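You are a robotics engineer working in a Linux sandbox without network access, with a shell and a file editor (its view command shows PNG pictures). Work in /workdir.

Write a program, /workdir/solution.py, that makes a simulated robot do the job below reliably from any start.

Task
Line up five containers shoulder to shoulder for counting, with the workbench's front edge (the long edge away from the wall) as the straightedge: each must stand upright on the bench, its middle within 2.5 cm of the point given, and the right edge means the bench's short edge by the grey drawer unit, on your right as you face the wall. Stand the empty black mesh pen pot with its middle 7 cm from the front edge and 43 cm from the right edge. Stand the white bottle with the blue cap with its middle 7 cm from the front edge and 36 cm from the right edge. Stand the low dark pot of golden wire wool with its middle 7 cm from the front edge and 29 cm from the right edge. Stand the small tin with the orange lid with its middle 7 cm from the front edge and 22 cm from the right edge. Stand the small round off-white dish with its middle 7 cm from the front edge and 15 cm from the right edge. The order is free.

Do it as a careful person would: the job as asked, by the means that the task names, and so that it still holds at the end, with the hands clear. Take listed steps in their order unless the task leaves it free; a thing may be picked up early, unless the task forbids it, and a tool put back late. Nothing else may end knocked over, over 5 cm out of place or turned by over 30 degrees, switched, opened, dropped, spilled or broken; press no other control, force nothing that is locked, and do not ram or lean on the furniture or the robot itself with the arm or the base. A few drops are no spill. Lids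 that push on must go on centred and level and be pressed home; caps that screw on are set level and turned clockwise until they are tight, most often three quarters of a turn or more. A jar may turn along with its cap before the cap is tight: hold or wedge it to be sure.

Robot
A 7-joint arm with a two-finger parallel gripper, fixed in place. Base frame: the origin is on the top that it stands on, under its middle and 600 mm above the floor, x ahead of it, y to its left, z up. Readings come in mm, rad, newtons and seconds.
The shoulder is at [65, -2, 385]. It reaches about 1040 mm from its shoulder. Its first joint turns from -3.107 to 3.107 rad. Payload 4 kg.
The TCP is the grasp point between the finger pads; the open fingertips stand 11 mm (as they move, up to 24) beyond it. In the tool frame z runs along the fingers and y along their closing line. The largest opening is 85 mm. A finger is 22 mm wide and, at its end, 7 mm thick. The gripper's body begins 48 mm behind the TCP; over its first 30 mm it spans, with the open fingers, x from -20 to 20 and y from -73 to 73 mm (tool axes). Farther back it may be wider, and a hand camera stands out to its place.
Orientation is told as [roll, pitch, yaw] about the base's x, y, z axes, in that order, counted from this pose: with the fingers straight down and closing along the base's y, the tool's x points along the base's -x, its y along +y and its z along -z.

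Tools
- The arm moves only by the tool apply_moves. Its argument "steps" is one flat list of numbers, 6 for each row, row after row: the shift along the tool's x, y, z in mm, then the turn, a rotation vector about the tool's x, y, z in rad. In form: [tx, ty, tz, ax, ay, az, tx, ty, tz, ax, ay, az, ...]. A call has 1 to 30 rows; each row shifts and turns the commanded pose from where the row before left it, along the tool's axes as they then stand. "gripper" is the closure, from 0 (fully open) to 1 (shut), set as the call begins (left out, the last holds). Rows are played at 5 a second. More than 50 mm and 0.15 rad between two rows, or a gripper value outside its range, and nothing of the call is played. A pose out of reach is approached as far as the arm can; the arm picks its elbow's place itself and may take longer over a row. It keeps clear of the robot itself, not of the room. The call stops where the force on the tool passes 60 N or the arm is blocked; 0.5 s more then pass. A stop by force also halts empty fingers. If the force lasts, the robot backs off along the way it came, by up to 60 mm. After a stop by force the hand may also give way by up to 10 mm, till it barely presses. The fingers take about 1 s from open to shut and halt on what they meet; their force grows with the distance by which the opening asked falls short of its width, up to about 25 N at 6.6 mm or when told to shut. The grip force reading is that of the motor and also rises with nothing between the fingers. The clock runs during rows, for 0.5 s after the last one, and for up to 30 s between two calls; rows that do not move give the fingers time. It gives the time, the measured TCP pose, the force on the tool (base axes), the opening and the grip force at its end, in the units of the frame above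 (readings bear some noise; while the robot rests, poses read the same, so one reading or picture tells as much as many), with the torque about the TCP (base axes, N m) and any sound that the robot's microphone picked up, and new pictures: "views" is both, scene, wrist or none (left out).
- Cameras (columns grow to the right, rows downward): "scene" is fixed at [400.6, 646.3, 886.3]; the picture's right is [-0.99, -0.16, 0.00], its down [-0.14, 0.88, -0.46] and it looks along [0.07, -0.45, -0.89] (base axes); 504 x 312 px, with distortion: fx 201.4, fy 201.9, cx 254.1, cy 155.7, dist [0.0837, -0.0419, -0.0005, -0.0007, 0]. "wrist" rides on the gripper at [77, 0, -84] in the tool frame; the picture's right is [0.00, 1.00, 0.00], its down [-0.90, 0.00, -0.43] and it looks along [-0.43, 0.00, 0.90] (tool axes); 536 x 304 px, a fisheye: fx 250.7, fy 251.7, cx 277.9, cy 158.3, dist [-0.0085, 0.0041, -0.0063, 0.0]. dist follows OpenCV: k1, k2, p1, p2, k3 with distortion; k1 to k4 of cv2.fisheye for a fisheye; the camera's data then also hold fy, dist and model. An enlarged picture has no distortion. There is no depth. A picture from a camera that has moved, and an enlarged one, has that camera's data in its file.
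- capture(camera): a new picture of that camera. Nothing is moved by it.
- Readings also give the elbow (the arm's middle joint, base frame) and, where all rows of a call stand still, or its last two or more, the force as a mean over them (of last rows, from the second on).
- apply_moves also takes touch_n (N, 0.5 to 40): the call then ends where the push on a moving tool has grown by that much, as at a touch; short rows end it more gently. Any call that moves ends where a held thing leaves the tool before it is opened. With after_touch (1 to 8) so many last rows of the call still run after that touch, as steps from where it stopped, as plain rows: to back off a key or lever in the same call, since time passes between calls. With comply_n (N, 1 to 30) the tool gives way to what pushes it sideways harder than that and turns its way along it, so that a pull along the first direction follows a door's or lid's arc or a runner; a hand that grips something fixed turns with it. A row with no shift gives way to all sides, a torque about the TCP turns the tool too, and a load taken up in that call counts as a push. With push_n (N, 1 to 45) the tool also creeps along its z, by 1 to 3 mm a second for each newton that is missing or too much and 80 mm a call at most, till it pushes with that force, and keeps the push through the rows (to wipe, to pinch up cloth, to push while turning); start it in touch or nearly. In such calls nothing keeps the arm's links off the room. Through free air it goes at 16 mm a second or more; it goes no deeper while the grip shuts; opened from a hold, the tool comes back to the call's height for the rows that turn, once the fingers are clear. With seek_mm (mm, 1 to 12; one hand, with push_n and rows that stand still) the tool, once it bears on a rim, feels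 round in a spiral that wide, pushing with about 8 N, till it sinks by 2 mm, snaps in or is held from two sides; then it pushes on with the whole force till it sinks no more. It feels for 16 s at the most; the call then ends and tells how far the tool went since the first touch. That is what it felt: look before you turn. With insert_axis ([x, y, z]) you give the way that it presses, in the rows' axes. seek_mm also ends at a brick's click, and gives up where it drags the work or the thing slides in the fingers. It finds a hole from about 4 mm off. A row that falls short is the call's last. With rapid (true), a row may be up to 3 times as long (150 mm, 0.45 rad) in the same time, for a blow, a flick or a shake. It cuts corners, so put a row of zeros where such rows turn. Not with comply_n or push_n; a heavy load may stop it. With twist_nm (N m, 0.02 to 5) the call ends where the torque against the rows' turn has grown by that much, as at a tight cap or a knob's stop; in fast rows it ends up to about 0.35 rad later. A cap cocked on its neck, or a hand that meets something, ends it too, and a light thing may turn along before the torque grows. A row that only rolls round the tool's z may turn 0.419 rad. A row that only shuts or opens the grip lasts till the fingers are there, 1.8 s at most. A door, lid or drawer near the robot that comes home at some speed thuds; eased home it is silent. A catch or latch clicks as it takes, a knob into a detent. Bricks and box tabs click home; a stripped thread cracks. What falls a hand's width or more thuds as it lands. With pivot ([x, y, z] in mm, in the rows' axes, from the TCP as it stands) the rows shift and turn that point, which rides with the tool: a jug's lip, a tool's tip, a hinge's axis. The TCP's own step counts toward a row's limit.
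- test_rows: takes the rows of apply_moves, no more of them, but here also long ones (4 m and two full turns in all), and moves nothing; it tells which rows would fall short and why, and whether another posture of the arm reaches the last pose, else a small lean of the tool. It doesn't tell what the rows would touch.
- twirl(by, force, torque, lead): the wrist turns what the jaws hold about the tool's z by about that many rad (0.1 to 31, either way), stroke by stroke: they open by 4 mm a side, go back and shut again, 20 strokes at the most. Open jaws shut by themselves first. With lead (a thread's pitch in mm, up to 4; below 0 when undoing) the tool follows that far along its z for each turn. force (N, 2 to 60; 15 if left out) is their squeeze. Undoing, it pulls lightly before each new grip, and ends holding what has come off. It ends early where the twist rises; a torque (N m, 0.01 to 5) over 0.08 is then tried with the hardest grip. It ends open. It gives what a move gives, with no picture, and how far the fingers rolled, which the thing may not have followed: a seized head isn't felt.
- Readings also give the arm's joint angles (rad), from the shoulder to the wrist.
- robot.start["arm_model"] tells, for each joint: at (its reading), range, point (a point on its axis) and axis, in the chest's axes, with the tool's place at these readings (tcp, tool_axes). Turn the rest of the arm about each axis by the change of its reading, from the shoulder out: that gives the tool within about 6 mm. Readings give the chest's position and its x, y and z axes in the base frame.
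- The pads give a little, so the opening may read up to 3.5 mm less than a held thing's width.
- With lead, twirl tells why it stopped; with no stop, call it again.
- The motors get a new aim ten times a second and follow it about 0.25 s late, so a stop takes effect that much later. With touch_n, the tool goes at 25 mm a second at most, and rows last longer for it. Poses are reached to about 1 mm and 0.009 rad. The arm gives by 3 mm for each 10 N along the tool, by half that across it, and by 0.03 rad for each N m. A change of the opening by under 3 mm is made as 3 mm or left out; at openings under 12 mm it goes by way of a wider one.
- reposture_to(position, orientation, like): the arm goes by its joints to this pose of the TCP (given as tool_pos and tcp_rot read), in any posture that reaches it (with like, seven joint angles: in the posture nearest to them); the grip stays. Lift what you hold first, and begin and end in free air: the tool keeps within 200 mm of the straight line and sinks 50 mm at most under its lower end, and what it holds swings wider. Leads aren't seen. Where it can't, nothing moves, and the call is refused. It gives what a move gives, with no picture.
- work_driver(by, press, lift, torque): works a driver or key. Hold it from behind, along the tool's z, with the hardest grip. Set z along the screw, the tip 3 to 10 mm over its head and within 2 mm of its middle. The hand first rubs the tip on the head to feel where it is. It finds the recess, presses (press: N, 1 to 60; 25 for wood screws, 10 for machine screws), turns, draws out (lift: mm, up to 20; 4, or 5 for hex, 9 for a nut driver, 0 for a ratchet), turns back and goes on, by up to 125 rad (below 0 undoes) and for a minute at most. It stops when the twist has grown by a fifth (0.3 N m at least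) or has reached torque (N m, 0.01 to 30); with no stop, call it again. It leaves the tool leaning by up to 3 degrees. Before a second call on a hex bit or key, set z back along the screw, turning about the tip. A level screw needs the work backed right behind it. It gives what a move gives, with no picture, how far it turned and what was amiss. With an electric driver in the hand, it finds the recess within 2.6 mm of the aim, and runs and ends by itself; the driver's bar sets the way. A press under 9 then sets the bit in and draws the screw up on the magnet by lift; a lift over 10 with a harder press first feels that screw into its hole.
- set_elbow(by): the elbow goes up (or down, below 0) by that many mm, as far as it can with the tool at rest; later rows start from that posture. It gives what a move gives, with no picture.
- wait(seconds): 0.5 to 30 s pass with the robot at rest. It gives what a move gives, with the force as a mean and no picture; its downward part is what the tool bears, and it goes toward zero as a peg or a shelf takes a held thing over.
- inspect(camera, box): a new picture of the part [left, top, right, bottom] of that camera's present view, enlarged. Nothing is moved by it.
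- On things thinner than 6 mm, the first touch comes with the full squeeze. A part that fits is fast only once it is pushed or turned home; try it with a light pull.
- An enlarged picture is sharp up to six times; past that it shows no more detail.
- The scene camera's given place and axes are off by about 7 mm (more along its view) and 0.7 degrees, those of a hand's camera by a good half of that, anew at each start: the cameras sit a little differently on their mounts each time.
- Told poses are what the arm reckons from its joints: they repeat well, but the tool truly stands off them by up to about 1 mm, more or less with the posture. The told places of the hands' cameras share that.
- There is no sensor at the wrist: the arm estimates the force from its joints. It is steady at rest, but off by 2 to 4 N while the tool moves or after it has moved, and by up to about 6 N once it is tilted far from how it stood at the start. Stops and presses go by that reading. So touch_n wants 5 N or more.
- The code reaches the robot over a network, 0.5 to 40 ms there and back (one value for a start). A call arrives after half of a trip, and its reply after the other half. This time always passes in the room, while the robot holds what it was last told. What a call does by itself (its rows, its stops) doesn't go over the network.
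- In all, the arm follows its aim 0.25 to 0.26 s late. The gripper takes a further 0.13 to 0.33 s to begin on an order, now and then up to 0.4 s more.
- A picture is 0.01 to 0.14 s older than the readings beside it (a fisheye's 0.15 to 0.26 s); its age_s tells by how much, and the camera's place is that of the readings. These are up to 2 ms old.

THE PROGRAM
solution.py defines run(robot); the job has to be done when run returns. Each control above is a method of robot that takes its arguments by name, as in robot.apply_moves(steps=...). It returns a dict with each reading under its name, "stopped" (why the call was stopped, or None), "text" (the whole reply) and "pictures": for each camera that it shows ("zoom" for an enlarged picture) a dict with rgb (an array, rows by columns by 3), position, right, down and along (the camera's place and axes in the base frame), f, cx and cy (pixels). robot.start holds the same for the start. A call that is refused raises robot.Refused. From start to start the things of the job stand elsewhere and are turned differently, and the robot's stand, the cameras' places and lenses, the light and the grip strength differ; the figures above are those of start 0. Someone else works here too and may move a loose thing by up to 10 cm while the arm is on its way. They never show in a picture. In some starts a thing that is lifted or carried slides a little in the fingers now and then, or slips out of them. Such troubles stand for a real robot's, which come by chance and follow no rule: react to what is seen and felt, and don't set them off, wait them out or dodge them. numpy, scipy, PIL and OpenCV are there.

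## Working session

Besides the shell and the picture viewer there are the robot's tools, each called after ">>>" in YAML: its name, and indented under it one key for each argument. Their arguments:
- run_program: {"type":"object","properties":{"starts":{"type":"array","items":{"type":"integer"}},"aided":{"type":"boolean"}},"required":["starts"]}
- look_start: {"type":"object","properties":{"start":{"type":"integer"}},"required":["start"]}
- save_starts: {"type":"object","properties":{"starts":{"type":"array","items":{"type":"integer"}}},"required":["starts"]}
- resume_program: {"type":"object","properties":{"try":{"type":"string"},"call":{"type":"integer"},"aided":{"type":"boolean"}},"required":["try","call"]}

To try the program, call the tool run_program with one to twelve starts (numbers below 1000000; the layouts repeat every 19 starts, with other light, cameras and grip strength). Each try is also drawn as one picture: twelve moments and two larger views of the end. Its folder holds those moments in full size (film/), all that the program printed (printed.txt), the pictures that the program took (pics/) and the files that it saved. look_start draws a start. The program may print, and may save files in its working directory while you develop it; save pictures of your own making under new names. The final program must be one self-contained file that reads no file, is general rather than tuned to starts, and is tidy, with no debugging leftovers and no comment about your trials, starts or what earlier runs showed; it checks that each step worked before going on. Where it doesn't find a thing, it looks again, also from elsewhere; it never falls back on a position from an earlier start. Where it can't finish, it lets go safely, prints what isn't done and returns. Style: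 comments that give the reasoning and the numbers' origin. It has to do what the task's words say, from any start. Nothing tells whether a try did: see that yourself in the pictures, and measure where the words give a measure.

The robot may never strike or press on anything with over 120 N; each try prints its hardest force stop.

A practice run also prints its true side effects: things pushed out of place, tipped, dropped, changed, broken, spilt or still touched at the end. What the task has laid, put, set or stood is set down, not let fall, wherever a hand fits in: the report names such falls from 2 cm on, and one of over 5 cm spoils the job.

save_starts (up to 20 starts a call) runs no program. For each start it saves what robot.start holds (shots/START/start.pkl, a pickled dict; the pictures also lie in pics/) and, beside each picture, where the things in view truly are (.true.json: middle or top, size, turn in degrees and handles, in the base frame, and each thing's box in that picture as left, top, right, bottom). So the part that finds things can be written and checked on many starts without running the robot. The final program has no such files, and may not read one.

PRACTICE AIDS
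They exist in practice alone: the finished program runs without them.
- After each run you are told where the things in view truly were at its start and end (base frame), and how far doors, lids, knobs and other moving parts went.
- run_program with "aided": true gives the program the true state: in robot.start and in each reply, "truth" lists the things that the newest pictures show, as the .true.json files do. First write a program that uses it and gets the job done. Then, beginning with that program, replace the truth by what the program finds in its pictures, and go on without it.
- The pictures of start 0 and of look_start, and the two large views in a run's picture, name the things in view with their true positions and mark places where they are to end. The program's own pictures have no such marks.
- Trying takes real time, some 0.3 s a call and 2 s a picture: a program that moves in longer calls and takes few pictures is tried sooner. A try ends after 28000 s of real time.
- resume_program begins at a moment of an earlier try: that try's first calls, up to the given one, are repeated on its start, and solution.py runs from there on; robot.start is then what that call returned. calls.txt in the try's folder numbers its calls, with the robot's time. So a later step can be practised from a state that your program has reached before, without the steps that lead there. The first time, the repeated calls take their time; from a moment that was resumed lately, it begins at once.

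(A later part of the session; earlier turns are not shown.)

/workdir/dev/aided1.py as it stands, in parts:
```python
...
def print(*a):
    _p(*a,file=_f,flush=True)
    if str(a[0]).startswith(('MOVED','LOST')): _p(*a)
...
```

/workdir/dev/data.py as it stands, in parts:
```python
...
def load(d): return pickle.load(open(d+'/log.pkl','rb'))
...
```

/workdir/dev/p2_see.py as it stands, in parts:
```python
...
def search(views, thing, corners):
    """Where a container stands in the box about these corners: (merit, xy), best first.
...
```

>>> run_program:
  starts: [60,61,62,63,64,65,66,67,68,69,70,71]
  aided: true

```text
start 60: the program ran to its end; ended at 271 s after 168 calls; force stops 0; side effects: none; picture: runs/012_start60/film.png
truly, at the start (base frame, mm): pen pot middle [876.0, 425.0, 209.0], turned 97.0 degrees; workbench middle [1100.0, 120.0, -220.0], turned 180.0 degrees; alcohol bottle middle [534.0, 495.0, 215.0], turned -178.0 degrees; tip cleaner pot middle [650.0, 420.0, 175.0], turned 180.0 degrees; sealed tin of flux middle [813.0, 237.0, 179.0], turned 10.0 degrees; alcohol dish middle [986.0, 267.0, 173.0], turned 89.0 degrees; soldering iron middle [415.0, 165.0, 194.0], turned -90.0 degrees; iron rest middle [415.0, 155.0, 182.0], turned -90.0 degrees; tube of solder wire middle [495.0, 242.0, 169.0], turned -90.0 degrees; tweezers leaf middle [536.0, 254.0, 165.0], turned to -0.0 degrees (shut 0.0, open 4.0); tweezers middle [541.0, 245.0, 165.0], turned -90.0 degrees; iron cord middle [329.0, 151.0, 166.0]; magnetic post middle [620.0, 217.0, 173.0], turned 180.0 degrees; parts tray middle [640.0, 80.0, 166.0], turned 180.0 degrees; magnetic post middle [632.0, 270.0, 173.0], turned 180.0 degrees; magnetic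 post middle [668.0, 210.0, 173.0], turned 180.0 degrees
truly, at the end (base frame, mm): pen pot middle [682.0, 552.0, 209.0], turned 111.0 degrees; workbench middle [1100.0, 120.0, -220.0], turned 180.0 degrees; alcohol bottle middle [610.0, 552.0, 215.0], turned 145.0 degrees; tip cleaner pot middle [542.0, 552.0, 175.0], turned -179.0 degrees; sealed tin of flux middle [466.0, 550.0, 179.0], turned 9.0 degrees; alcohol dish middle [399.0, 552.0, 173.0], turned 96.0 degrees; lid middle [610.0, 552.0, 266.0], turned 145.0 degrees; brass wool middle [542.0, 552.0, 178.0], turned -179.0 degrees; tube of solder wire middle [495.0, 242.0, 169.0], turned -90.0 degrees; magnetic post middle [632.0, 270.0, 173.0], turned 180.0 degrees; tweezers leaf middle [536.0, 254.0, 165.0], turned to -0.0 degrees (shut 0.0, open 4.0); magnetic post middle [680.0, 262.0, 173.0], turned 180.0 degrees; steel holder plate middle [650.0, 240.0, 162.0], turned 180.0 degrees; soldering iron middle [415.0, 165.0, 194.0], turned -90.0 degrees; magnetic post middle [668.0, 210.0, 173.0], turned 180.0 degrees; iron rest middle [415.0, 155.0, 182.0], turned -90.0 degrees
truly, parts that move: tweezers leaf turns from 0 (shut) to 4 (open) degrees: -0 at the start, -0 to -0 on the way, -0 at the end; fan rotor turns from 0 (shut) to 360 (open) degrees: -0 at the start, -0 to -0 on the way, -0 at the end; heat dial turns from -60 (shut) to 60 (open) degrees: -60 at the start, -60 to -60 on the way, -60 at the end; station power switch turns from -12 (shut) to 12 (open) degrees: -12 at the start, -12 to -12 on the way, -12 at the end; fan switch turns from -12 (shut) to 12 (open) degrees: -12 at the start, -12 to -12 on the way, -12 at the end; tablet home key slides from 0 (shut) to 1 (open) mm: -0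 at the start, -0 to -0 on the way, -0 at the end
The pen pot stands 2 mm from its point.
The bottle stands 1 mm from its point.
The wool pot stands 1 mm from its point.
The tin stands 6 mm from its point.
The dish stands 2 mm from its point.

start 61: the program ran to its end; ended at 268 s after 168 calls; force stops 0; side effects: none; picture: runs/012_start61/film.png
truly, at the start (base frame, mm): pen pot middle [808.0, 391.0, 209.0], turned -88.0 degrees; workbench middle [1150.0, 120.0, -220.0], turned 180.0 degrees; alcohol bottle middle [547.0, 459.0, 215.0], turned 164.0 degrees; tip cleaner pot middle [700.0, 420.0, 175.0], turned 180.0 degrees; sealed tin of flux middle [996.0, 348.0, 179.0], turned 90.0 degrees; alcohol dish middle [901.0, 57.0, 173.0], turned 172.0 degrees; iron cord middle [379.0, 151.0, 166.0]
truly, at the end (base frame, mm): pen pot middle [733.0, 552.0, 209.0], turned -73.0 degrees; workbench middle [1150.0, 120.0, -220.0], turned 180.0 degrees; alcohol bottle middle [664.0, 553.0, 215.0], turned 142.0 degrees; tip cleaner pot middle [593.0, 552.0, 175.0], turned -178.0 degrees; sealed tin of flux middle [523.0, 553.0, 179.0], turned 96.0 degrees; alcohol dish middle [452.0, 552.0, 173.0], turned -160.0 degrees; lid middle [664.0, 553.0, 266.0], turned 142.0 degrees; brass wool middle [593.0, 552.0, 178.0], turned -178.0 degrees; tube of solder wire middle [545.0, 242.0, 169.0], turned -90.0 degrees; magnetic post middle [682.0, 270.0, 173.0], turned 180.0 degrees; tweezers leaf middle [586.0, 254.0, 165.0], turned to -0.0 degrees (shut 0.0, open 4.0); tweezers middle [591.0, 245.0, 165.0], turned -90.0 degrees; magnetic post middle [730.0, 262.0, 173.0], turned 180.0 degrees; steel holder plate middle [700.0, 240.0,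 162.0], turned 180.0 degrees; magnetic post middle [670.0, 217.0, 173.0], turned 180.0 degrees; soldering iron middle [465.0, 165.0, 194.0], turned -90.0 degrees
truly, parts that move: heat dial turns from -60 (shut) to 60 (open) degrees: -60 at the start, -60 to -60 on the way, -60 at the end; station power switch turns from -12 (shut) to 12 (open) degrees: -12 at the start, -12 to -12 on the way, -12 at the end; fan rotor turns from 0 (shut) to 360 (open) degrees: -0 at the start, -0 to -0 on the way, -0 at the end; tweezers leaf turns from 0 (shut) to 4 (open) degrees: -0 at the start, -0 to -0 on the way, -0 at the end; fan switch turns from -12 (shut) to 12 (open) degrees: -12 at the start, -12 to -12 on the way, -12 at the end; tablet home key slides from 0 (shut) to 1 (open) mm: -0 at the start, -0 to -0 on the way, -0 at the end
The pen pot stands 1 mm from its point.
The bottle stands 2 mm from its point.
The wool pot stands 1 mm from its point.
The tin stands 2 mm from its point.
The dish stands 1 mm from its point.

start 62: the program ran to its end; ended at 283 s after 171 calls; force stops 0; side effects: none; picture: runs/012_start62/film.png
truly, at the start (base frame, mm): pen pot middle [820.0, 390.0, 209.0], turned 180.0 degrees; workbench middle [1100.0, 70.0, -220.0], turned 180.0 degrees; alcohol bottle middle [497.0, 309.0, 215.0], turned -175.0 degrees; tip cleaner pot middle [650.0, 370.0, 175.0], turned 180.0 degrees; sealed tin of flux middle [888.0, 134.0, 179.0], turned 89.0 degrees; alcohol dish middle [816.0, -10.0, 173.0], turned -16.0 degrees; lid middle [497.0, 309.0, 266.0], turned -175.0 degrees; soldering iron middle [415.0, 115.0, 194.0], turned -90.0 degrees; iron cord middle [329.0, 101.0, 166.0]; iron rest middle [415.0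, 105.0, 182.0], turned -90.0 degrees; tube of solder wire middle [495.0, 192.0, 169.0], turned -90.0 degrees
truly, at the end (base frame, mm): pen pot middle [682.0, 502.0, 209.0], turned -169.0 degrees; workbench middle [1100.0, 70.0, -220.0], turned 180.0 degrees; alcohol bottle middle [613.0, 502.0, 215.0], turned 169.0 degrees; tip cleaner pot middle [541.0, 501.0, 175.0], turned -178.0 degrees; sealed tin of flux middle [471.0, 501.0, 179.0], turned 95.0 degrees; alcohol dish middle [401.0, 501.0, 173.0], turned 17.0 degrees; lid middle [613.0, 502.0, 266.0], turned 169.0 degrees; brass wool middle [541.0, 501.0, 178.0], turned -178.0 degrees; tube of solder wire middle [495.0, 192.0, 169.0], turned -90.0 degrees; magnetic post middle [632.0, 220.0, 173.0], turned 180.0 degrees; magnetic post middle [680.0, 212.0, 173.0], turned 180.0 degrees; steel holder plate middle [650.0, 190.0, 162.0], turned 180.0 degrees; magnetic post middle [620.0, 167.0, 173.0], turned 180.0 degrees; soldering iron middle [415.0, 115.0, 194.0], turned -90.0 degrees; magnetic post middle [668.0, 160.0, 173.0], turned 180.0 degrees; iron rest middle [415.0, 105.0, 182.0], turned -90.0 degrees
truly, parts that move: tweezers leaf turns from 0 (shut) to 4 (open) degrees: -0 at the start, -0 to -0 on the way, -0 at the end; fan rotor turns from 0 (shut) to 360 (open) degrees: -0 at the start, -0 to -0 on the way, -0 at the end; heat dial turns from -60 (shut) to 60 (open) degrees: -60 at the start, -60 to -60 on the way, -60 at the end; station power switch turns from -12 (shut) to 12 (open) degrees: -12 at the start, -12 to -12 on the way, -12 at the end; fan switch turns from -12 (shut) to 12 (open) degrees: -12 at the start, -12 to -12 on the way, -12 at the end; tablet home key slides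 from 0 (shut) to 1 (open) mm: -0 at the start, -0 to -0 on the way, -0 at the end
The pen pot stands 5 mm from its point.
The bottle stands 2 mm from its point.
The wool pot stands 1 mm from its point.
The tin stands 1 mm from its point.
The dish stands 1 mm from its point.

start 63: the program ran to its end; ended at 263 s after 164 calls; force stops 0; side effects: none; picture: runs/012_start63/film.png
truly, at the start (base frame, mm): pen pot middle [877.0, 478.0, 209.0], turned -87.0 degrees; workbench middle [1100.0, 170.0, -220.0], turned 180.0 degrees; alcohol bottle middle [577.0, 515.0, 215.0], turned 97.0 degrees; tip cleaner pot middle [650.0, 470.0, 175.0], turned 180.0 degrees; sealed tin of flux middle [820.0, 350.0, 179.0], turned 180.0 degrees; alcohol dish middle [882.0, 125.0, 173.0], turned -73.0 degrees; iron cord middle [329.0, 201.0, 166.0]; soldering iron middle [415.0, 215.0, 194.0], turned -90.0 degrees; iron rest middle [415.0, 205.0, 182.0], turned -90.0 degrees; tube of solder wire middle [495.0, 292.0, 169.0], turned -90.0 degrees; lid middle [577.0, 515.0, 266.0], turned 97.0 degrees; tweezers leaf middle [536.0, 304.0, 165.0], turned to -0.0 degrees (shut 0.0, open 4.0); tweezers middle [541.0, 295.0, 165.0], turned -90.0 degrees
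truly, at the end (base frame, mm): pen pot middle [679.0, 599.0, 209.0], turned -50.0 degrees; workbench middle [1100.0, 170.0, -220.0], turned 180.0 degrees; alcohol bottle middle [610.0, 599.0, 215.0], turned 75.0 degrees; tip cleaner pot middle [540.0, 600.0, 175.0], turned -179.0 degrees; sealed tin of flux middle [469.0, 599.0, 179.0], turned 174.0 degrees; alcohol dish middle [398.0, 600.0, 173.0], turned -57.0 degrees; lid middle [610.0, 599.0, 266.0], turned 75.0 degrees; brass wool middle [539.0, 600.0, 178.0], turned -179.0 degrees; tube of solder wire middle [495.0, 292.0, 169.0], turned -90.0 degrees; tweezers leaf middle [536.0, 304.0, 165.0], turned to -0.0 degrees (shut 0.0, open 4.0); magnetic post middle [680.0, 312.0, 173.0], turned 180.0 degrees; steel holder plate middle [650.0, 290.0, 162.0], turned 180.0 degrees; soldering iron middle [415.0, 215.0, 194.0], turned -90.0 degrees; iron rest middle [415.0, 205.0, 182.0], turned -90.0 degrees; iron cord middle [329.0, 201.0, 166.0]
truly, parts that move: tweezers leaf turns from 0 (shut) to 4 (open) degrees: -0 at the start, -0 to -0 on the way, -0 at the end; fan rotor turns from 0 (shut) to 360 (open) degrees: -0 at the start, -0 to -0 on the way, -0 at the end; heat dial turns from -60 (shut) to 60 (open) degrees: -60 at the start, -60 to -60 on the way, -60 at the end; station power switch turns from -12 (shut) to 12 (open) degrees: -12 at the start, -12 to -12 on the way, -12 at the end; fan switch turns from -12 (shut) to 12 (open) degrees: -12 at the start, -12 to -12 on the way, -12 at the end; tablet home key slides from 0 (shut) to 1 (open) mm: -0 at the start, -0 to -0 on the way, -0 at the end
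The pen pot stands 0 mm from its point.
The bottle stands 1 mm from its point.
The wool pot stands 1 mm from its point.
The tin stands 1 mm from its point.
The dish stands 2 mm from its point.

start 64: the program ran to its end; ended at 279 s after 176 calls; force stops 0; side effects: none; picture: runs/012_start64/film.png
truly, at the start (base frame, mm): pen pot middle [926.0, -355.0, 209.0], turned -47.0 degrees; workbench middle [863.0, -693.0, -220.0], turned 135.0 degrees; alcohol bottle middle [660.0, 103.0, 215.0], turned -57.0 degrees; tip cleaner pot middle [757.0, -163.0, 175.0], turned 135.0 degrees; sealed tin of flux middle [722.0, -350.0, 179.0], turned 138.0 degrees; alcohol dish middle [753.0, -530.0, 173.0], turned -136.0 degrees; lid middle [660.0, 103.0, 266.0], turned -57.0 degrees
truly, at the end (base frame, mm): pen pot middle [871.0, -91.0, 209.0], turned -31.0 degrees; workbench middle [863.0, -693.0, -220.0], turned 135.0 degrees; alcohol bottle middle [820.0, -42.0, 215.0], turned -94.0 degrees; tip cleaner pot middle [770.0, 8.0, 175.0], turned 137.0 degrees; sealed tin of flux middle [722.0, 57.0, 179.0], turned 159.0 degrees; alcohol dish middle [670.0, 107.0, 173.0], turned -102.0 degrees; lid middle [820.0, -42.0, 266.0], turned -94.0 degrees; brass wool middle [770.0, 8.0, 178.0], turned 137.0 degrees; tube of solder wire middle [521.0, -179.0, 169.0], turned -135.0 degrees; magnetic post middle [638.0, -256.0, 173.0], turned 135.0 degrees; magnetic post middle [666.0, -295.0, 173.0], turned 135.0 degrees; steel holder plate middle [629.0, -290.0, 162.0], turned 135.0 degrees; soldering iron middle [410.0, -177.0, 194.0], turned -135.0 degrees; iron rest middle [403.0, -184.0, 182.0], turned -135.0 degrees; iron cord middle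 [339.0, -126.0, 166.0]
truly, parts that move: heat dial turns from -60 (shut) to 60 (open) degrees: -60 at the start, -60 to -60 on the way, -60 at the end; fan rotor turns from 0 (shut) to 360 (open) degrees: -0 at the start, -0 to -0 on the way, -0 at the end; tweezers leaf turns from 0 (shut) to 4 (open) degrees: -0 at the start, -0 to -0 on the way, -0 at the end; station power switch turns from -12 (shut) to 12 (open) degrees: -12 at the start, -12 to -12 on the way, -12 at the end; fan switch turns from -12 (shut) to 12 (open) degrees: -12 at the start, -12 to -12 on the way, -12 at the end; tablet home key slides from 0 (shut) to 1 (open) mm: -0 at the start, -0 to -0 on the way, -0 at the end
The pen pot stands 2 mm from its point.
The bottle stands 1 mm from its point.
The wool pot stands 4 mm from its point.
The tin stands 1 mm from its point.
The dish stands 2 mm from its point.

start 65: the program ran to its end; ended at 273 s after 169 calls; force stops 0; side effects: none; picture: runs/012_start65/film.png
truly, at the start (base frame, mm): pen pot middle [801.0, 460.0, 209.0], turned -1.0 degrees; workbench middle [1100.0, 170.0, -220.0], turned 180.0 degrees; alcohol bottle middle [501.0, 598.0, 215.0], turned 85.0 degrees; tip cleaner pot middle [650.0, 470.0, 175.0], turned 180.0 degrees; sealed tin of flux middle [767.0, 293.0, 179.0], turned 169.0 degrees; alcohol dish middle [848.0, 130.0, 173.0], turned 174.0 degrees; iron cord middle [329.0, 201.0, 166.0]; soldering iron middle [415.0, 215.0, 194.0], turned -90.0 degrees; lid middle [501.0, 598.0, 266.0], turned 85.0 degrees
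truly, at the end (base frame, mm): pen pot middle [683.0, 602.0, 209.0], turned 13.0 degrees; workbench middle [1100.0, 170.0, -220.0], turned 180.0 degrees; alcohol bottle middle [614.0, 601.0, 215.0], turned 42.0 degrees; tip cleaner pot middle [542.0, 601.0, 175.0], turned -179.0 degrees; sealed tin of flux middle [473.0, 601.0, 179.0], turned 178.0 degrees; alcohol dish middle [402.0, 601.0, 173.0], turned -171.0 degrees; lid middle [614.0, 601.0, 266.0], turned 42.0 degrees; brass wool middle [542.0, 601.0, 178.0], turned -179.0 degrees; tube of solder wire middle [495.0, 292.0, 169.0], turned -90.0 degrees; magnetic post middle [632.0, 320.0, 173.0], turned 180.0 degrees; tweezers leaf middle [536.0, 304.0, 165.0], turned to -0.0 degrees (shut 0.0, open 4.0); magnetic post middle [680.0, 312.0, 173.0], turned 180.0 degrees; steel holder plate middle [650.0, 290.0, 162.0], turned 180.0 degrees; magnetic post middle [620.0, 267.0, 173.0], turned 180.0 degrees; soldering iron middle [415.0, 215.0, 194.0], turned -90.0 degrees; iron rest middle [415.0, 205.0, 182.0], turned -90.0 degrees
truly, parts that move: fan rotor turns from 0 (shut) to 360 (open) degrees: -0 at the start, -0 to -0 on the way, -0 at the end; heat dial turns from -60 (shut) to 60 (open) degrees: -60 at the start, -60 to -60 on the way, -60 at the end; station power switch turns from -12 (shut) to 12 (open) degrees: -12 at the start, -12 to -12 on the way, -12 at the end; tweezers leaf turns from 0 (shut) to 4 (open) degrees: -0 at the start, -0 to -0 on the way, -0 at the end; fan switch turns from -12 (shut) to 12 (open) degrees: -12 at the start, -12 to -12 on the way, -12 at the end; tablet home key slides from 0 (shut) to 1 (open) mm: -0 at the start, -0 to -0 on the way, -0 at the end
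The pen pot stands 2 mm from its point.
The bottle stands 2 mm from its point.
The wool pot stands 0 mm from its point.
The tin stands 2 mm from its point.
The dish stands 1 mm from its point.

start 66: the program ran to its end; ended at 320 s after 197 calls; force stops 0; side effects: none; picture: runs/012_start66/film.png
truly, at the start (base frame, mm): pen pot middle [853.0, 429.0, 209.0], turned -172.0 degrees; workbench middle [1100.0, 120.0, -220.0], turned 180.0 degrees; alcohol bottle middle [403.0, 472.0, 215.0], turned 3.0 degrees; tip cleaner pot middle [650.0, 420.0, 175.0], turned 180.0 degrees; sealed tin of flux middle [828.0, 274.0, 179.0], turned 74.0 degrees; alcohol dish middle [800.0, 177.0, 173.0], turned 1.0 degrees; lid middle [403.0, 472.0, 266.0], turned 3.0 degrees; iron cord middle [329.0, 151.0, 166.0]; soldering iron middle [415.0, 165.0, 194.0], turned -90.0 degrees; iron rest middle [415.0, 155.0, 182.0], turned -90.0 degrees; tube of solder wire middle [495.0, 242.0, 169.0], turned -90.0 degrees
truly, at the end (base frame, mm): pen pot middle [680.0, 553.0, 209.0], turned -158.0 degrees; workbench middle [1100.0, 120.0, -220.0], turned 180.0 degrees; alcohol bottle middle [610.0, 552.0, 215.0], turned -42.0 degrees; tip cleaner pot middle [541.0, 553.0, 175.0], turned -178.0 degrees; sealed tin of flux middle [467.0, 551.0, 179.0], turned 62.0 degrees; alcohol dish middle [401.0, 552.0, 173.0], turned -3.0 degrees; lid middle [610.0, 552.0, 266.0], turned -42.0 degrees; brass wool middle [541.0, 553.0, 178.0], turned -178.0 degrees; tube of solder wire middle [495.0, 242.0, 169.0], turned -90.0 degrees; magnetic post middle [632.0, 270.0, 173.0], turned 180.0 degrees; tweezers middle [541.0, 245.0, 165.0], turned -90.0 degrees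; tweezers leaf middle [536.0, 254.0, 165.0], turned to -0.0 degrees (shut 0.0, open 4.0); magnetic post middle [680.0, 262.0, 173.0], turned 180.0 degrees; steel holder plate middle [650.0, 240.0, 162.0], turned 180.0 degrees; soldering iron middle [415.0, 165.0, 194.0], turned -90.0 degrees; iron rest middle [415.0, 155.0, 182.0], turned -90.0 degrees
truly, parts that move: fan rotor turns from 0 (shut) to 360 (open) degrees: -0 at the start, -0 to -0 on the way, -0 at the end; heat dial turns from -60 (shut) to 60 (open) degrees: -60 at the start, -60 to -60 on the way, -60 at the end; station power switch turns from -12 (shut) to 12 (open) degrees: -12 at the start, -12 to -12 on the way, -12 at the end; tweezers leaf turns from 0 (shut) to 4 (open) degrees: -0 at the start, -0 to -0 on the way, -0 at the end; fan switch turns from -12 (shut) to 12 (open) degrees: -12 at the start, -12 to -12 on the way, -12 at the end; tablet home key slides from 0 (shut) to 1 (open) mm: -0 at the start, -0 to -0 on the way, -0 at the end
The pen pot stands 3 mm from its point.
The bottle stands 3 mm from its point.
The wool pot stands 2 mm from its point.
The tin stands 4 mm from its point.
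The dish stands 1 mm from its point.

start 67: the program ran to its end; ended at 287 s after 178 calls; force stops 0; side effects: none; picture: runs/012_start67/film.png
truly, at the start (base frame, mm): pen pot middle [900.0, 394.0, 209.0], turned 179.0 degrees; workbench middle [1100.0, 70.0, -220.0], turned 180.0 degrees; alcohol bottle middle [471.0, 551.0, 215.0], turned 95.0 degrees; tip cleaner pot middle [650.0, 370.0, 175.0], turned 180.0 degrees; sealed tin of flux middle [787.0, 259.0, 179.0], turned 177.0 degrees; alcohol dish middle [821.0, 123.0, 173.0], turned 17.0 degrees; iron cord middle [329.0, 101.0, 166.0]; lid middle [471.0, 551.0, 266.0], turned 95.0 degrees; soldering iron middle [415.0, 115.0, 194.0], turned -90.0 degrees
truly, at the end (base frame, mm): pen pot middle [681.0, 501.0, 209.0], turned -167.0 degrees; workbench middle [1100.0, 70.0, -220.0], turned 180.0 degrees; alcohol bottle middle [613.0, 503.0, 215.0], turned 49.0 degrees; tip cleaner pot middle [541.0, 502.0, 175.0], turned -178.0 degrees; sealed tin of flux middle [473.0, 503.0, 179.0], turned -159.0 degrees; alcohol dish middle [402.0, 503.0, 173.0], turned 40.0 degrees; lid middle [613.0, 503.0, 266.0], turned 49.0 degrees; brass wool middle [541.0, 502.0, 178.0], turned -178.0 degrees; tube of solder wire middle [495.0, 192.0, 169.0], turned -90.0 degrees; magnetic post middle [632.0, 220.0, 173.0], turned 180.0 degrees; tweezers leaf middle [536.0, 204.0, 165.0], turned to -0.0 degrees (shut 0.0, open 4.0); magnetic post middle [680.0, 212.0, 173.0], turned 180.0 degrees; steel holder plate middle [650.0, 190.0, 162.0], turned 180.0 degrees; soldering iron middle [415.0, 115.0, 194.0], turned -90.0 degrees; iron rest middle [415.0, 105.0, 182.0], turned -90.0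 degrees
truly, parts that move: tweezers leaf turns from 0 (shut) to 4 (open) degrees: -0 at the start, -0 to -0 on the way, -0 at the end; fan rotor turns from 0 (shut) to 360 (open) degrees: -0 at the start, -0 to -0 on the way, -0 at the end; heat dial turns from -60 (shut) to 60 (open) degrees: -60 at the start, -60 to -60 on the way, -60 at the end; station power switch turns from -12 (shut) to 12 (open) degrees: -12 at the start, -12 to -12 on the way, -12 at the end; fan switch turns from -12 (shut) to 12 (open) degrees: -12 at the start, -12 to -12 on the way, -12 at the end; tablet home key slides from 0 (shut) to 1 (open) mm: -0 at the start, -0 to -0 on the way, -0 at the end
The pen pot stands 1 mm from its point.
The bottle stands 1 mm from its point.
The wool pot stands 0 mm from its point.
The tin stands 2 mm from its point.
The dish stands 1 mm from its point.

start 68: the program ran to its end; ended at 291 s after 179 calls; force stops 0; side effects: none; picture: runs/012_start68/film.png
truly, at the start (base frame, mm): pen pot middle [813.0, 339.0, 209.0], turned -86.0 degrees; workbench middle [1100.0, 70.0, -220.0], turned 180.0 degrees; alcohol bottle middle [525.0, 535.0, 215.0], turned -4.0 degrees; tip cleaner pot middle [650.0, 370.0, 175.0], turned 180.0 degrees; sealed tin of flux middle [902.0, 242.0, 179.0], turned 68.0 degrees; alcohol dish middle [863.0, -48.0, 173.0], turned 1.0 degrees; soldering iron middle [415.0, 115.0, 194.0], turned -90.0 degrees; iron rest middle [415.0, 105.0, 182.0], turned -90.0 degrees; fan rotor middle [640.0, -179.0, 264.0], turned to -0.0 degrees (shut 0.0, open 360.0); heat dial middle [363.0, -170.0, 204.0], turned to -60.0 degrees (shut -60.0, open 60.0); station power switch middle [420.0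, -173.0, 184.0], turned to -12.0 degrees (shut -12.0, open 12.0); iron cord middle [329.0, 101.0, 166.0]; parts tray middle [640.0, 30.0, 166.0], turned 180.0 degrees; tube of solder wire middle [495.0, 192.0, 169.0], turned -90.0 degrees; tweezers leaf middle [536.0, 204.0, 165.0], turned to -0.0 degrees (shut 0.0, open 4.0); tweezers middle [541.0, 195.0, 165.0], turned -90.0 degrees
truly, at the end (base frame, mm): pen pot middle [681.0, 497.0, 209.0], turned -71.0 degrees; workbench middle [1100.0, 70.0, -220.0], turned 180.0 degrees; alcohol bottle middle [611.0, 498.0, 215.0], turned -34.0 degrees; tip cleaner pot middle [541.0, 497.0, 175.0], turned -178.0 degrees; sealed tin of flux middle [470.0, 498.0, 179.0], turned 61.0 degrees; alcohol dish middle [401.0, 497.0, 173.0], turned 13.0 degrees; lid middle [611.0, 498.0, 266.0], turned -34.0 degrees; brass wool middle [541.0, 497.0, 178.0], turned -178.0 degrees; tube of solder wire middle [495.0, 192.0, 169.0], turned -90.0 degrees; tweezers leaf middle [536.0, 204.0, 165.0], turned to -0.0 degrees (shut 0.0, open 4.0); tweezers middle [541.0, 195.0, 165.0], turned -90.0 degrees; magnetic post middle [632.0, 220.0, 173.0], turned 180.0 degrees; magnetic post middle [680.0, 212.0, 173.0], turned 180.0 degrees; steel holder plate middle [650.0, 190.0, 162.0], turned 180.0 degrees; soldering iron middle [415.0, 115.0, 194.0], turned -90.0 degrees; magnetic post middle [668.0, 160.0, 173.0], turned 180.0 degrees
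truly, parts that move: fan rotor turns from 0 (shut) to 360 (open) degrees: -0 at the start, -0 to -0 on the way, -0 at the end; heat dial turns from -60 (shut) to 60 (open) degrees: -60 at the start, -60 to -60 on the way, -60 at the end; station power switch turns from -12 (shut) to 12 (open) degrees: -12 at the start, -12 to -12 on the way, -12 at the end; tweezers leaf turns from 0 (shut) to 4 (open) degrees: -0 at the start, -0 to -0 on the way, -0 at the end; fan switch turns from -12 (shut) to 12 (open) degrees: -12 at the start, -12 to -12 on the way, -12 at the end; tablet home key slides from 0 (shut) to 1 (open) mm: -0 at the start, -0 to -0 on the way, -0 at the end
The tin: it is no longer where it stood. Looking again.
The pen pot stands 1 mm from its point.
The bottle stands 0 mm from its point.
The wool pot stands 1 mm from its point.
The tin stands 0 mm from its point.
The dish stands 0 mm from its point.

start 69: the program ran to its end; ended at 286 s after 170 calls; force stops 0; side effects: none; picture: runs/012_start69/film.png
truly, at the start (base frame, mm): pen pot middle [820.0, 440.0, 209.0], turned 180.0 degrees; workbench middle [1100.0, 120.0, -220.0], turned 180.0 degrees; alcohol bottle middle [433.0, 396.0, 215.0], turned 72.0 degrees; tip cleaner pot middle [650.0, 420.0, 175.0], turned 180.0 degrees; sealed tin of flux middle [943.0, 318.0, 179.0], turned -82.0 degrees; alcohol dish middle [792.0, 85.0, 173.0], turned 98.0 degrees; lid middle [433.0, 396.0, 266.0], turned 72.0 degrees; iron cord middle [329.0, 151.0, 166.0]; soldering iron middle [415.0, 165.0, 194.0], turned -90.0 degrees; tube of solder wire middle [495.0, 242.0, 169.0], turned -90.0 degrees; iron rest middle [415.0, 155.0, 182.0], turned -90.0 degrees
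truly, at the end (base frame, mm): pen pot middle [684.0, 549.0, 209.0], turned -168.0 degrees; workbench middle [1100.0, 120.0, -220.0], turned 180.0 degrees; alcohol bottle middle [615.0, 550.0, 215.0], turned 10.0 degrees; tip cleaner pot middle [542.0, 549.0, 175.0], turned -178.0 degrees; sealed tin of flux middle [475.0, 549.0, 179.0], turned -85.0 degrees; alcohol dish middle [403.0, 549.0, 173.0], turned 125.0 degrees; lid middle [615.0, 550.0, 266.0], turned 10.0 degrees; brass wool middle [542.0, 549.0, 178.0], turned -178.0 degrees; tube of solder wire middle [495.0, 242.0, 169.0], turned -90.0 degrees; tweezers middle [541.0, 245.0, 165.0], turned -90.0 degrees; tweezers leaf middle [536.0, 254.0, 165.0], turned to -0.0 degrees (shut 0.0, open 4.0); steel holder plate middle [650.0, 240.0, 162.0], turned 180.0 degrees; soldering iron middle [415.0, 165.0, 194.0], turned -90.0 degrees; iron rest middle [415.0, 155.0, 182.0], turned -90.0 degrees
truly, parts that move: fan rotor turns from 0 (shut) to 360 (open) degrees: -0 at the start, -0 to -0 on the way, -0 at the end; heat dial turns from -60 (shut) to 60 (open) degrees: -60 at the start, -60 to -60 on the way, -60 at the end; station power switch turns from -12 (shut) to 12 (open) degrees: -12 at the start, -12 to -12 on the way, -12 at the end; tweezers leaf turns from 0 (shut) to 4 (open) degrees: -0 at the start, -0 to -0 on the way, -0 at the end; fan switch turns from -12 (shut) to 12 (open) degrees: -12 at the start, -12 to -12 on the way, -12 at the end; tablet home key slides from 0 (shut) to 1 (open) mm: -0 at the start, -0 to -0 on the way, -0 at the end
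The pen pot stands 1 mm from its point.
The bottle stands 2 mm from its point.
The wool pot stands 1 mm from its point.
The tin stands 3 mm from its point.
The dish stands 1 mm from its point.

start 70: the program ran to its end; ended at 266 s after 167 calls; force stops 0; side effects: none; picture: runs/012_start70/film.png
truly, at the start (base frame, mm): pen pot middle [821.0, 450.0, 209.0], turned -88.0 degrees; workbench middle [1150.0, 120.0, -220.0], turned 180.0 degrees; alcohol bottle middle [501.0, 591.0, 215.0], turned -98.0 degrees; tip cleaner pot middle [700.0, 420.0, 175.0], turned 180.0 degrees; sealed tin of flux middle [992.0, 318.0, 179.0], turned -9.0 degrees; alcohol dish middle [827.0, 257.0, 173.0], turned 176.0 degrees; soldering iron middle [465.0, 165.0, 194.0], turned -90.0 degrees; iron rest middle [465.0, 155.0, 182.0], turned -90.0 degrees; iron cord middle [379.0, 151.0, 166.0]; tube of solder wire middle [545.0, 242.0, 169.0], turned -90.0 degrees; tweezers leaf middle [586.0, 254.0, 165.0], turned to -0.0 degrees (shut 0.0, open 4.0); tweezers middle [591.0, 245.0, 165.0], turned -90.0 degrees; magnetic post middle [670.0, 217.0, 173.0], turned 180.0 degrees; magnetic post middle [682.0, 270.0, 173.0], turned 180.0 degrees; steel holder plate middle [700.0, 240.0, 162.0], turned 180.0 degrees; lid middle [501.0, 591.0, 266.0], turned -98.0 degrees
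truly, at the end (base frame, mm): pen pot middle [730.0, 548.0, 209.0], turned -79.0 degrees; workbench middle [1150.0, 120.0, -220.0], turned 180.0 degrees; alcohol bottle middle [660.0, 548.0, 215.0], turned -146.0 degrees; tip cleaner pot middle [590.0, 550.0, 175.0], turned -179.0 degrees; sealed tin of flux middle [521.0, 551.0, 179.0], turned -1.0 degrees; alcohol dish middle [450.0, 550.0, 173.0], turned -172.0 degrees; lid middle [660.0, 548.0, 266.0], turned -146.0 degrees; brass wool middle [590.0, 550.0, 178.0], turned -179.0 degrees; tube of solder wire middle [545.0, 242.0, 169.0], turned -90.0 degrees; tweezers leaf middle [586.0, 254.0, 165.0], turned to -0.0 degrees (shut 0.0, open 4.0); tweezers middle [591.0, 245.0, 165.0], turned -90.0 degrees; magnetic post middle [682.0, 270.0, 173.0], turned 180.0 degrees; magnetic post middle [730.0, 262.0, 173.0], turned 180.0 degrees; steel holder plate middle [700.0, 240.0, 162.0], turned 180.0 degrees; magnetic post middle [670.0, 217.0, 173.0], turned 180.0 degrees; soldering iron middle [465.0, 165.0, 194.0], turned -90.0 degrees
truly, parts that move: tweezers leaf turns from 0 (shut) to 4 (open) degrees: -0 at the start, -0 to -0 on the way, -0 at the end; heat dial turns from -60 (shut) to 60 (open) degrees: -60 at the start, -60 to -60 on the way, -60 at the end; station power switch turns from -12 (shut) to 12 (open) degrees: -12 at the start, -12 to -12 on the way, -12 at the end; fan rotor turns from 0 (shut) to 360 (open) degrees: -0 at the start, -0 to -0 on the way, -0 at the end; fan switch turns from -12 (shut) to 12 (open) degrees: -12 at the start, -12 to -12 on the way, -12 at the end; tablet home key slides from 0 (shut) to 1 (open) mm: -0 at the start, -0 to -0 on the way, -0 at the end
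The pen pot stands 1 mm from its point.
The bottle stands 0 mm from its point.
The wool pot stands 1 mm from its point.
The tin stands 2 mm from its point.
The dish stands 1 mm from its point.

start 71: the program ran to its end; ended at 268 s after 164 calls; force stops 0; side effects: none; picture: runs/012_start71/film.png
truly, at the start (base frame, mm): pen pot middle [803.0, 414.0, 209.0], turned 176.0 degrees; workbench middle [1100.0, 120.0, -220.0], turned 180.0 degrees; alcohol bottle middle [533.0, 452.0, 215.0], turned 84.0 degrees; tip cleaner pot middle [650.0, 420.0, 175.0], turned 180.0 degrees; sealed tin of flux middle [887.0, 346.0, 179.0], turned -1.0 degrees; alcohol dish middle [904.0, 257.0, 173.0], turned -19.0 degrees; soldering iron middle [415.0, 165.0, 194.0], turned -90.0 degrees; lid middle [533.0, 452.0, 266.0], turned 84.0 degrees; tube of solder wire middle [495.0, 242.0, 169.0], turned -90.0 degrees; tweezers leaf middle [536.0, 254.0, 165.0], turned to -0.0 degrees (shut 0.0, open 4.0); tweezers middle [541.0, 245.0, 165.0], turned -90.0 degrees; iron rest middle [415.0, 155.0, 182.0], turned -90.0 degrees; magnetic post middle [620.0, 217.0, 173.0], turned 180.0 degrees; magnetic post middle [632.0, 270.0, 173.0], turned 180.0 degrees; iron cord middle [329.0, 151.0, 166.0]; steel holder plate middle [650.0, 240.0, 162.0], turned 180.0 degrees
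truly, at the end (base frame, mm): pen pot middle [681.0, 549.0, 209.0], turned -172.0 degrees; workbench middle [1100.0, 120.0, -220.0], turned 180.0 degrees; alcohol bottle middle [612.0, 549.0, 215.0], turned 49.0 degrees; tip cleaner pot middle [541.0, 549.0, 175.0], turned -179.0 degrees; sealed tin of flux middle [472.0, 549.0, 179.0], turned 17.0 degrees; alcohol dish middle [402.0, 549.0, 173.0], turned -1.0 degrees; lid middle [612.0, 549.0, 266.0], turned 49.0 degrees; brass wool middle [541.0, 549.0, 178.0], turned -179.0 degrees; tube of solder wire middle [495.0, 242.0, 169.0], turned -90.0 degrees; magnetic post middle [632.0, 270.0, 173.0], turned 180.0 degrees; tweezers leaf middle [536.0, 254.0, 165.0], turned to -0.0 degrees (shut 0.0, open 4.0); magnetic post middle [680.0, 262.0, 173.0], turned 180.0 degrees; steel holder plate middle [650.0, 240.0, 162.0], turned 180.0 degrees; soldering iron middle [415.0, 165.0, 194.0], turned -90.0 degrees; magnetic post middle [668.0, 210.0, 173.0], turned 180.0 degrees; iron rest middle [415.0, 155.0, 182.0], turned -90.0 degrees
truly, parts that move: tweezers leaf turns from 0 (shut) to 4 (open) degrees: -0 at the start, -0 to -0 on the way, -0 at the end; fan rotor turns from 0 (shut) to 360 (open) degrees: -0 at the start, -0 to -0 on the way, -0 at the end; heat dial turns from -60 (shut) to 60 (open) degrees: -60 at the start, -60 to -60 on the way, -60 at the end; station power switch turns from -12 (shut) to 12 (open) degrees: -12 at the start, -12 to -12 on the way, -12 at the end; fan switch turns from -12 (shut) to 12 (open) degrees: -12 at the start, -12 to -12 on the way, -12 at the end; tablet home key slides from 0 (shut) to 1 (open) mm: -0 at the start, -0 to -0 on the way, -0 at the end
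The pen pot stands 1 mm from its point.
The bottle stands 1 mm from its point.
The wool pot stands 1 mm from its point.
The tin stands 1 mm from its point.
The dish stands 1 mm from its point.
```

```bash
cd /workdir; python dev/rep.py 012 | uniq | cut -c1-170 | awk '!(/! take|capacitor/)'
```

```text
== 012_start60 layout 3
PLAN #91 p31 tin lean 36 h 28 | sw 0 bk 29/40 op 85 m 18 | sw -36 bk 29/40 op 85 m 17 | lift 18 [[561, 383], [525, 245], [205, 125], [220, 70]]
   held 40 [ -1.8   0.  -29.4] tilt 4 w 52.7
   held 41 [ -5.   -0.7 -32.1] tilt 7 w 52.7
  put miss 5.9 [-0.6  0. ]
PLAN #125 p43 dish lean 60 h 24 | sw 0 bk 54/31 op 85 m 16 | sw -36 bk 54/31 op 85 m 15 | lift 18 [[736, 354], [605, 285], [125, 125], [148, 70]]
check_row {'pen pot': 2.3, 'bottle': 1.4, 'wool pot': 1.3, 'tin': 5.9, 'dish': 2.5}
   cpu 23 t 271.1 min support 0.73
== 012_start61 layout 4
PLAN #126 p44 dish lean 36 h 24 | sw 0 bk 23/31 op 85 m 18 | sw -24 bk 23/31 op 85 m 17 | lift 18 [[599, 564], [525, 245], [125, 125], [150, 70]]
   held 52 [  0.    0.2 -28. ] tilt 2 w 65.6
  down 2.8 True [ 1.4  0.9  0.5  1.6 -0.   0.2 -0.6]
   cpu 22 t 268.2 min support 0.72
== 012_start62 layout 5
PLAN #39 p14 bottle lean 48 h 60 | sw 0 bk 0/84 op 85 m 16 | sw -24 bk 53/48 op 85 m 16 | lift 18 [[246, 263], [360, 70]]
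  REPLAN {'pen pot': array([5.1, 5.2]), 'wool pot': array([ 0.2, -0. ]), 'tin': array([ 0.6, -0.1]), 'dish': array([ 0.3, -0.3])}
PLAN #130 p46 dish lean 36 h 24 | sw 0 bk 23/31 op 85 m 18 | sw -24 bk 23/31 op 85 m 17 | lift 18 [[565, 581], [525, 245], [125, 125], [150, 70]]
check_row {'pen pot': 5.3, 'bottle': 2.2, 'wool pot': 0.8, 'tin': 0.7, 'dish': 0.6}
   cpu 27 t 282.8 min support 0.76
== 012_start63 layout 6
   cpu 22 t 263.4 min support 0.75
== 012_start64 layout 7
PLAN #68 p24 wool pot lean 36 h 25 | sw 0 bk 27/37 op 85 m 18 | sw -12 bk 27/37 op 85 m 17 | lift 18 [[400, 201], [285, 125], [290, 70]]
   REFUSED reposture_to it found no way there; nothing moved
PLAN #126 p44 dish lean 36 h 32 | sw 0 bk 17/23 op 85 m 16 | sw -12 bk 17/23 op 85 m 10 | lift 18 [[659, 463], [485, 205], [205, 245], [205, 285], [15
  REPLAN {'pen pot': array([ 0.7, -1.8]), 'bottle': array([ 0.5, -2. ]), 'wool pot': array([-3.1, -1.3]), 'tin': array([ 0.4, -0.9])}
   cpu 30 t 278.9 min support 0.73
== 012_start65 layout 8
PLAN #16 p7 pen pot lean 42 h 88 | sw 0 bk 36/40 op 85 m 18 | sw 0 bk 36/40 op 85 m 18 | lift 18 [[551, 212], [430, 70]]
   MOVED# 20 pen pot [801.0, 460.0, 209.0] [812.0, 403.0, 209.0] 0 tcp [772.1 441.4 420.7]
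  take False 85.0 [(1.2, 0.93)]
   cpu 23 t 273.1 min support 0.71
== 012_start66 layout 9
PLAN #41 p15 bottle lean 48 h 60 | sw 0 bk 53/48 op 85 m 17 | sw -36 bk 53/48 op 85 m 16 | lift 18 [[152, 150], [360, 70]]
  down 5.4 True [ 1.5  1.2  1.1  1.2 -0.7  0.5 -0.5]
PLAN #94 p32 tin lean 36 h 28 | sw 12 bk 29/40 op 85 m 17 | sw -36 bk 29/40 op 85 m 17 | lift 18 [[577, 348], [485, 245], [205, 125], [220, 70]]
   held 38 [ -1.1   0.3 -31.4] tilt 3 w 52.8
   held 39 [ -1.    0.3 -31. ] tilt 3 w 52.8
   held 40 [ -1.2   0.5 -31.3] tilt 3 w 52.8
   held 41 [ -2.4   0.1 -32.8] tilt 5 w 52.8
   held 42 [ -1.9   0.4 -33.6] tilt 5 w 52.8
NOPLAN ['dish']
  find_again dish [0.8 0.8] 0 p 45
check_row {'pen pot': 1.7, 'bottle': 0.6, 'wool pot': 1.3, 'tin': 3.9, 'dish': 548.3}
survey [ 2.6 -0.3  0.2] [249.9 621.6] 0.1 {'pen pot': (-1, 3), 'bottle': (-2, 1), 'wool pot': (-1, 1), 'tin': (-1, 1), 'dish': (-1, 3)}
PLAN #149 p52 dish lean 30 h 24 | sw 0 bk 18/31 op 85 m 18 | sw -36 bk 18/31 op 85 m 17 | lift 18 [[549, 443], [525, 245], [125, 125], [150, 70]]
   MOVED# 158 alcohol dish [800.0, 177.0, 173.0] [782.0, 261.0, 173.0] 0 tcp [782.  173.1 262.2]
  take False 85.3 [(0.5, 1.0), (0.4, 0.99), (1.3, 1.0)]
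PLAN #159 p55 dish lean 24 h 24 | sw 0 bk 14/31 op 85 m 17 | sw -36 bk 14/31 op 85 m 16 | lift 18 [[532, 360], [565, 285], [125, 125], [150, 70]]
   held 62 [  0.4   1.4 -26.3] tilt 4 w 64.1
   held 63 [ -0.2   1.4 -26. ] tilt 4 w 64.1
   held 64 [  0.6   1.  -26.1] tilt 4 w 64.1
   held 65 [  0.2   1.1 -26.6] tilt 4 w 64.1
   cpu 32 t 319.7 min support 0.75
== 012_start67 layout 10
PLAN #95 p33 tin lean 36 h 28 | sw 0 bk 29/40 op 85 m 18 | sw -36 bk 29/40 op 85 m 17 | lift 18 [[535, 313], [525, 245], [205, 125], [220, 70]]
   MOVED# 102 sealed tin of flux [787.0, 259.0, 179.0] [763.0, 201.0, 179.0] 0 tcp [759.6 250.7 310. ]
  take False 85.1 [(1.6, 1.0), (1.2, 1.0)]
   cpu 29 t 286.7 min support 0.79
== 012_start68 layout 11
PLAN #90 p30 tin lean 36 h 28 | sw 0 bk 29/40 op 85 m 18 | sw -36 bk 29/40 op 85 m 17 | lift 18 [[651, 325], [205, 125], [220, 70]]
   MOVED# 99 sealed tin of flux [902.0, 242.0, 179.0] [815.0, 292.0, 179.0] 0 tcp [873.  233.1 269.5]
  ! measure_close it is no longer where it stood # 100
  find_again tin [-0.8 -1.2] 0 p 33
PLAN #136 p45 dish lean 36 h 24 | sw 24 bk 23/31 op 85 m 5 | sw -24 bk 23/31 op 85 m 17 | lift 18 [[613, 615], [525, 245], [125, 125], [150, 70]]
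   cpu 28 t 291.1 min support 0.86
== 012_start69 layout 12
   cpu 23 t 285.7 min support 0.77
== 012_start70 layout 13
   cpu 22 t 266.3 min support 0.76
== 012_start71 layout 14
PLAN #91 p31 tin lean 48 h 28 | sw -24 bk 44/40 op 66 m 15 | sw -36 bk 44/40 op 85 m 16 | lift 18 [[637, 273], [205, 165], [220, 70]]
   cpu 24 t 268.1 min support 0.84
```

```bash
cd /workdir; python - <<'E'
import glob,re,numpy as np
for d in sorted(glob.glob('runs/0*_start*/dbg.txt')):
    for l in open(d):
        m=re.search(r'MOVED# \d+ (.*?) (\[.*?\]) (\[.*?\])',l)
        if m:
            a,b=eval(m[2]),eval(m[3])
            r=lambda p:np.hypot(p[0]-60,p[1])
            print(d.split('/')[1],m[1],a,b,'d %.0f r %.0f -> %.0f'%(np.hypot(a[0]-b[0],a[1]-b[1]),r(a),r(b)))
E
python - <<'E'
import json,glob,numpy as np
N=['pen pot','alcohol bottle','tip cleaner pot','sealed tin of flux','alcohol dish']
import sys; sys.path.insert(0,'/workdir/dev')
for s in range(19):
    o={}
    for f in glob.glob(f'/workdir/shots/{s}/**/*.true.json',recursive=True):
        j=json.load(open(f))
        j=j if isinstance(j,list) else j.get('things',j)
        for t in j:
            if t['name'] in N: o[t['name'][-6:]]=int(np.hypot(t['centre'][0]-60,t['centre'][1]))
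    print(s,o)
E
```

```text
009_start1 hub chip [670.0, 41.0, 165.0] [687.0, 59.0, 165.0] d 25 r 611 -> 630
009_start10 sealed tin of flux [787.0, 259.0, 179.0] [884.0, 247.0, 179.0] d 98 r 772 -> 860
009_start11 hub chip [670.0, 41.0, 165.0] [687.0, 59.0, 165.0] d 25 r 611 -> 630
009_start11 hub chip [687.0, 59.0, 165.0] [687.0, 41.0, 165.0] d 18 r 630 -> 628
009_start2 magnetic post [620.0, 217.0, 173.0] [668.0, 210.0, 173.0] d 49 r 601 -> 643
009_start2 magnetic post [668.0, 210.0, 173.0] [680.0, 262.0, 173.0] d 53 r 643 -> 673
009_start2 hub chip [670.0, 91.0, 165.0] [670.0, 109.0, 165.0] d 18 r 617 -> 620
009_start7 magnetic post [592.0, -285.0, 173.0] [621.0, -324.0, 173.0] d 49 r 604 -> 648
009_start7 hub chip [538.0, -409.0, 165.0] [551.0, -396.0, 165.0] d 18 r 629 -> 631
009_start7 alcohol dish [753.0, -530.0, 173.0] [698.0, -525.0, 173.0] d 55 r 872 -> 826
010_start23 can capacitor [662.0, 108.0, 167.0] [662.0, 92.0, 167.0] d 16 r 612 -> 609
010_start23 can capacitor [662.0, 92.0, 167.0] [662.0, 108.0, 167.0] d 16 r 609 -> 612
010_start25 pen pot [877.0, 478.0, 209.0] [919.0, 417.0, 209.0] d 74 r 947 -> 955
010_start27 can capacitor [602.0, 158.0, 167.0] [612.0, 158.0, 167.0] d 10 r 565 -> 574
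010_start31 pen pot [820.0, 440.0, 209.0] [864.0, 520.0, 209.0] d 91 r 878 -> 958
011_start33 sealed tin of flux [887.0, 346.0, 179.0] [986.0, 347.0, 179.0] d 99 r 896 -> 989
011_start34 alcohol dish [899.0, 45.0, 173.0] [923.0, 115.0, 173.0] d 74 r 840 -> 871
011_start35 sealed tin of flux [851.0, 347.0, 179.0] [908.0, 390.0, 179.0] d 71 r 864 -> 933
011_start38 alcohol dish [922.0, 221.0, 173.0] [880.0, 266.0, 173.0] d 62 r 890 -> 862
011_start45 alcohol dish [753.0, -530.0, 173.0] [689.0, -568.0, 173.0] d 74 r 872 -> 848
011_start49 can capacitor [612.0, 42.0, 167.0] [602.0, 42.0, 167.0] d 10 r 554 -> 544
012_start65 pen pot [801.0, 460.0, 209.0] [812.0, 403.0, 209.0] d 58 r 872 -> 853
012_start66 alcohol dish [800.0, 177.0, 173.0] [782.0, 261.0, 173.0] d 86 r 761 -> 768
012_start67 sealed tin of flux [787.0, 259.0, 179.0] [763.0, 201.0, 179.0] d 63 r 772 -> 731
012_start68 sealed tin of flux [902.0, 242.0, 179.0] [815.0, 292.0, 179.0] d 100 r 876 -> 809
0 {'en pot': 789, 'bottle': 612, 'er pot': 724, 'f flux': 808, 'l dish': 889}
1 {'en pot': 854, 'bottle': 436, 'er pot': 696, 'f flux': 820, 'l dish': 811}
2 {'en pot': 849, 'bottle': 524, 'er pot': 724, 'f flux': 836, 'l dish': 783}
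3 {'en pot': 920, 'bottle': 685, 'er pot': 724, 'f flux': 789, 'l dish': 963}
4 {'en pot': 844, 'bottle': 669, 'er pot': 765, 'f flux': 998, 'l dish': 842}
5 {'en pot': 854, 'bottle': 535, 'er pot': 696, 'f flux': 838, 'l dish': 756}
6 {'en pot': 946, 'bottle': 729, 'er pot': 754, 'f flux': 836, 'l dish': 831}
7 {'en pot': 935, 'bottle': 608, 'er pot': 715, 'f flux': 748, 'l dish': 872}
8 {'en pot': 872, 'bottle': 743, 'er pot': 754, 'f flux': 765, 'l dish': 798}
9 {'en pot': 901, 'bottle': 583, 'er pot': 724, 'f flux': 815, 'l dish': 760}
10 {'en pot': 927, 'bottle': 687, 'er pot': 696, 'f flux': 771, 'l dish': 770}
11 {'en pot': 825, 'bottle': 708, 'er pot': 696, 'f flux': 876, 'l dish': 804}
12 {'en pot': 878, 'bottle': 544, 'er pot': 724, 'f flux': 938, 'l dish': 736}
13 {'en pot': 884, 'bottle': 737, 'er pot': 765, 'f flux': 984, 'l dish': 808}
14 {'en pot': 850, 'bottle': 654, 'er pot': 724, 'f flux': 896, 'l dish': 882}
15 {'en pot': 835, 'bottle': 585, 'er pot': 739, 'f flux': 959, 'l dish': 840}
16 {'en pot': 794, 'bottle': 603, 'er pot': 724, 'f flux': 863, 'l dish': 754}
17 {'en pot': 878, 'bottle': 681, 'er pot': 724, 'f flux': 803, 'l dish': 924}
18 {'en pot': 883, 'bottle': 518, 'er pot': 724, 'f flux': 888, 'l dish': 856}
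```

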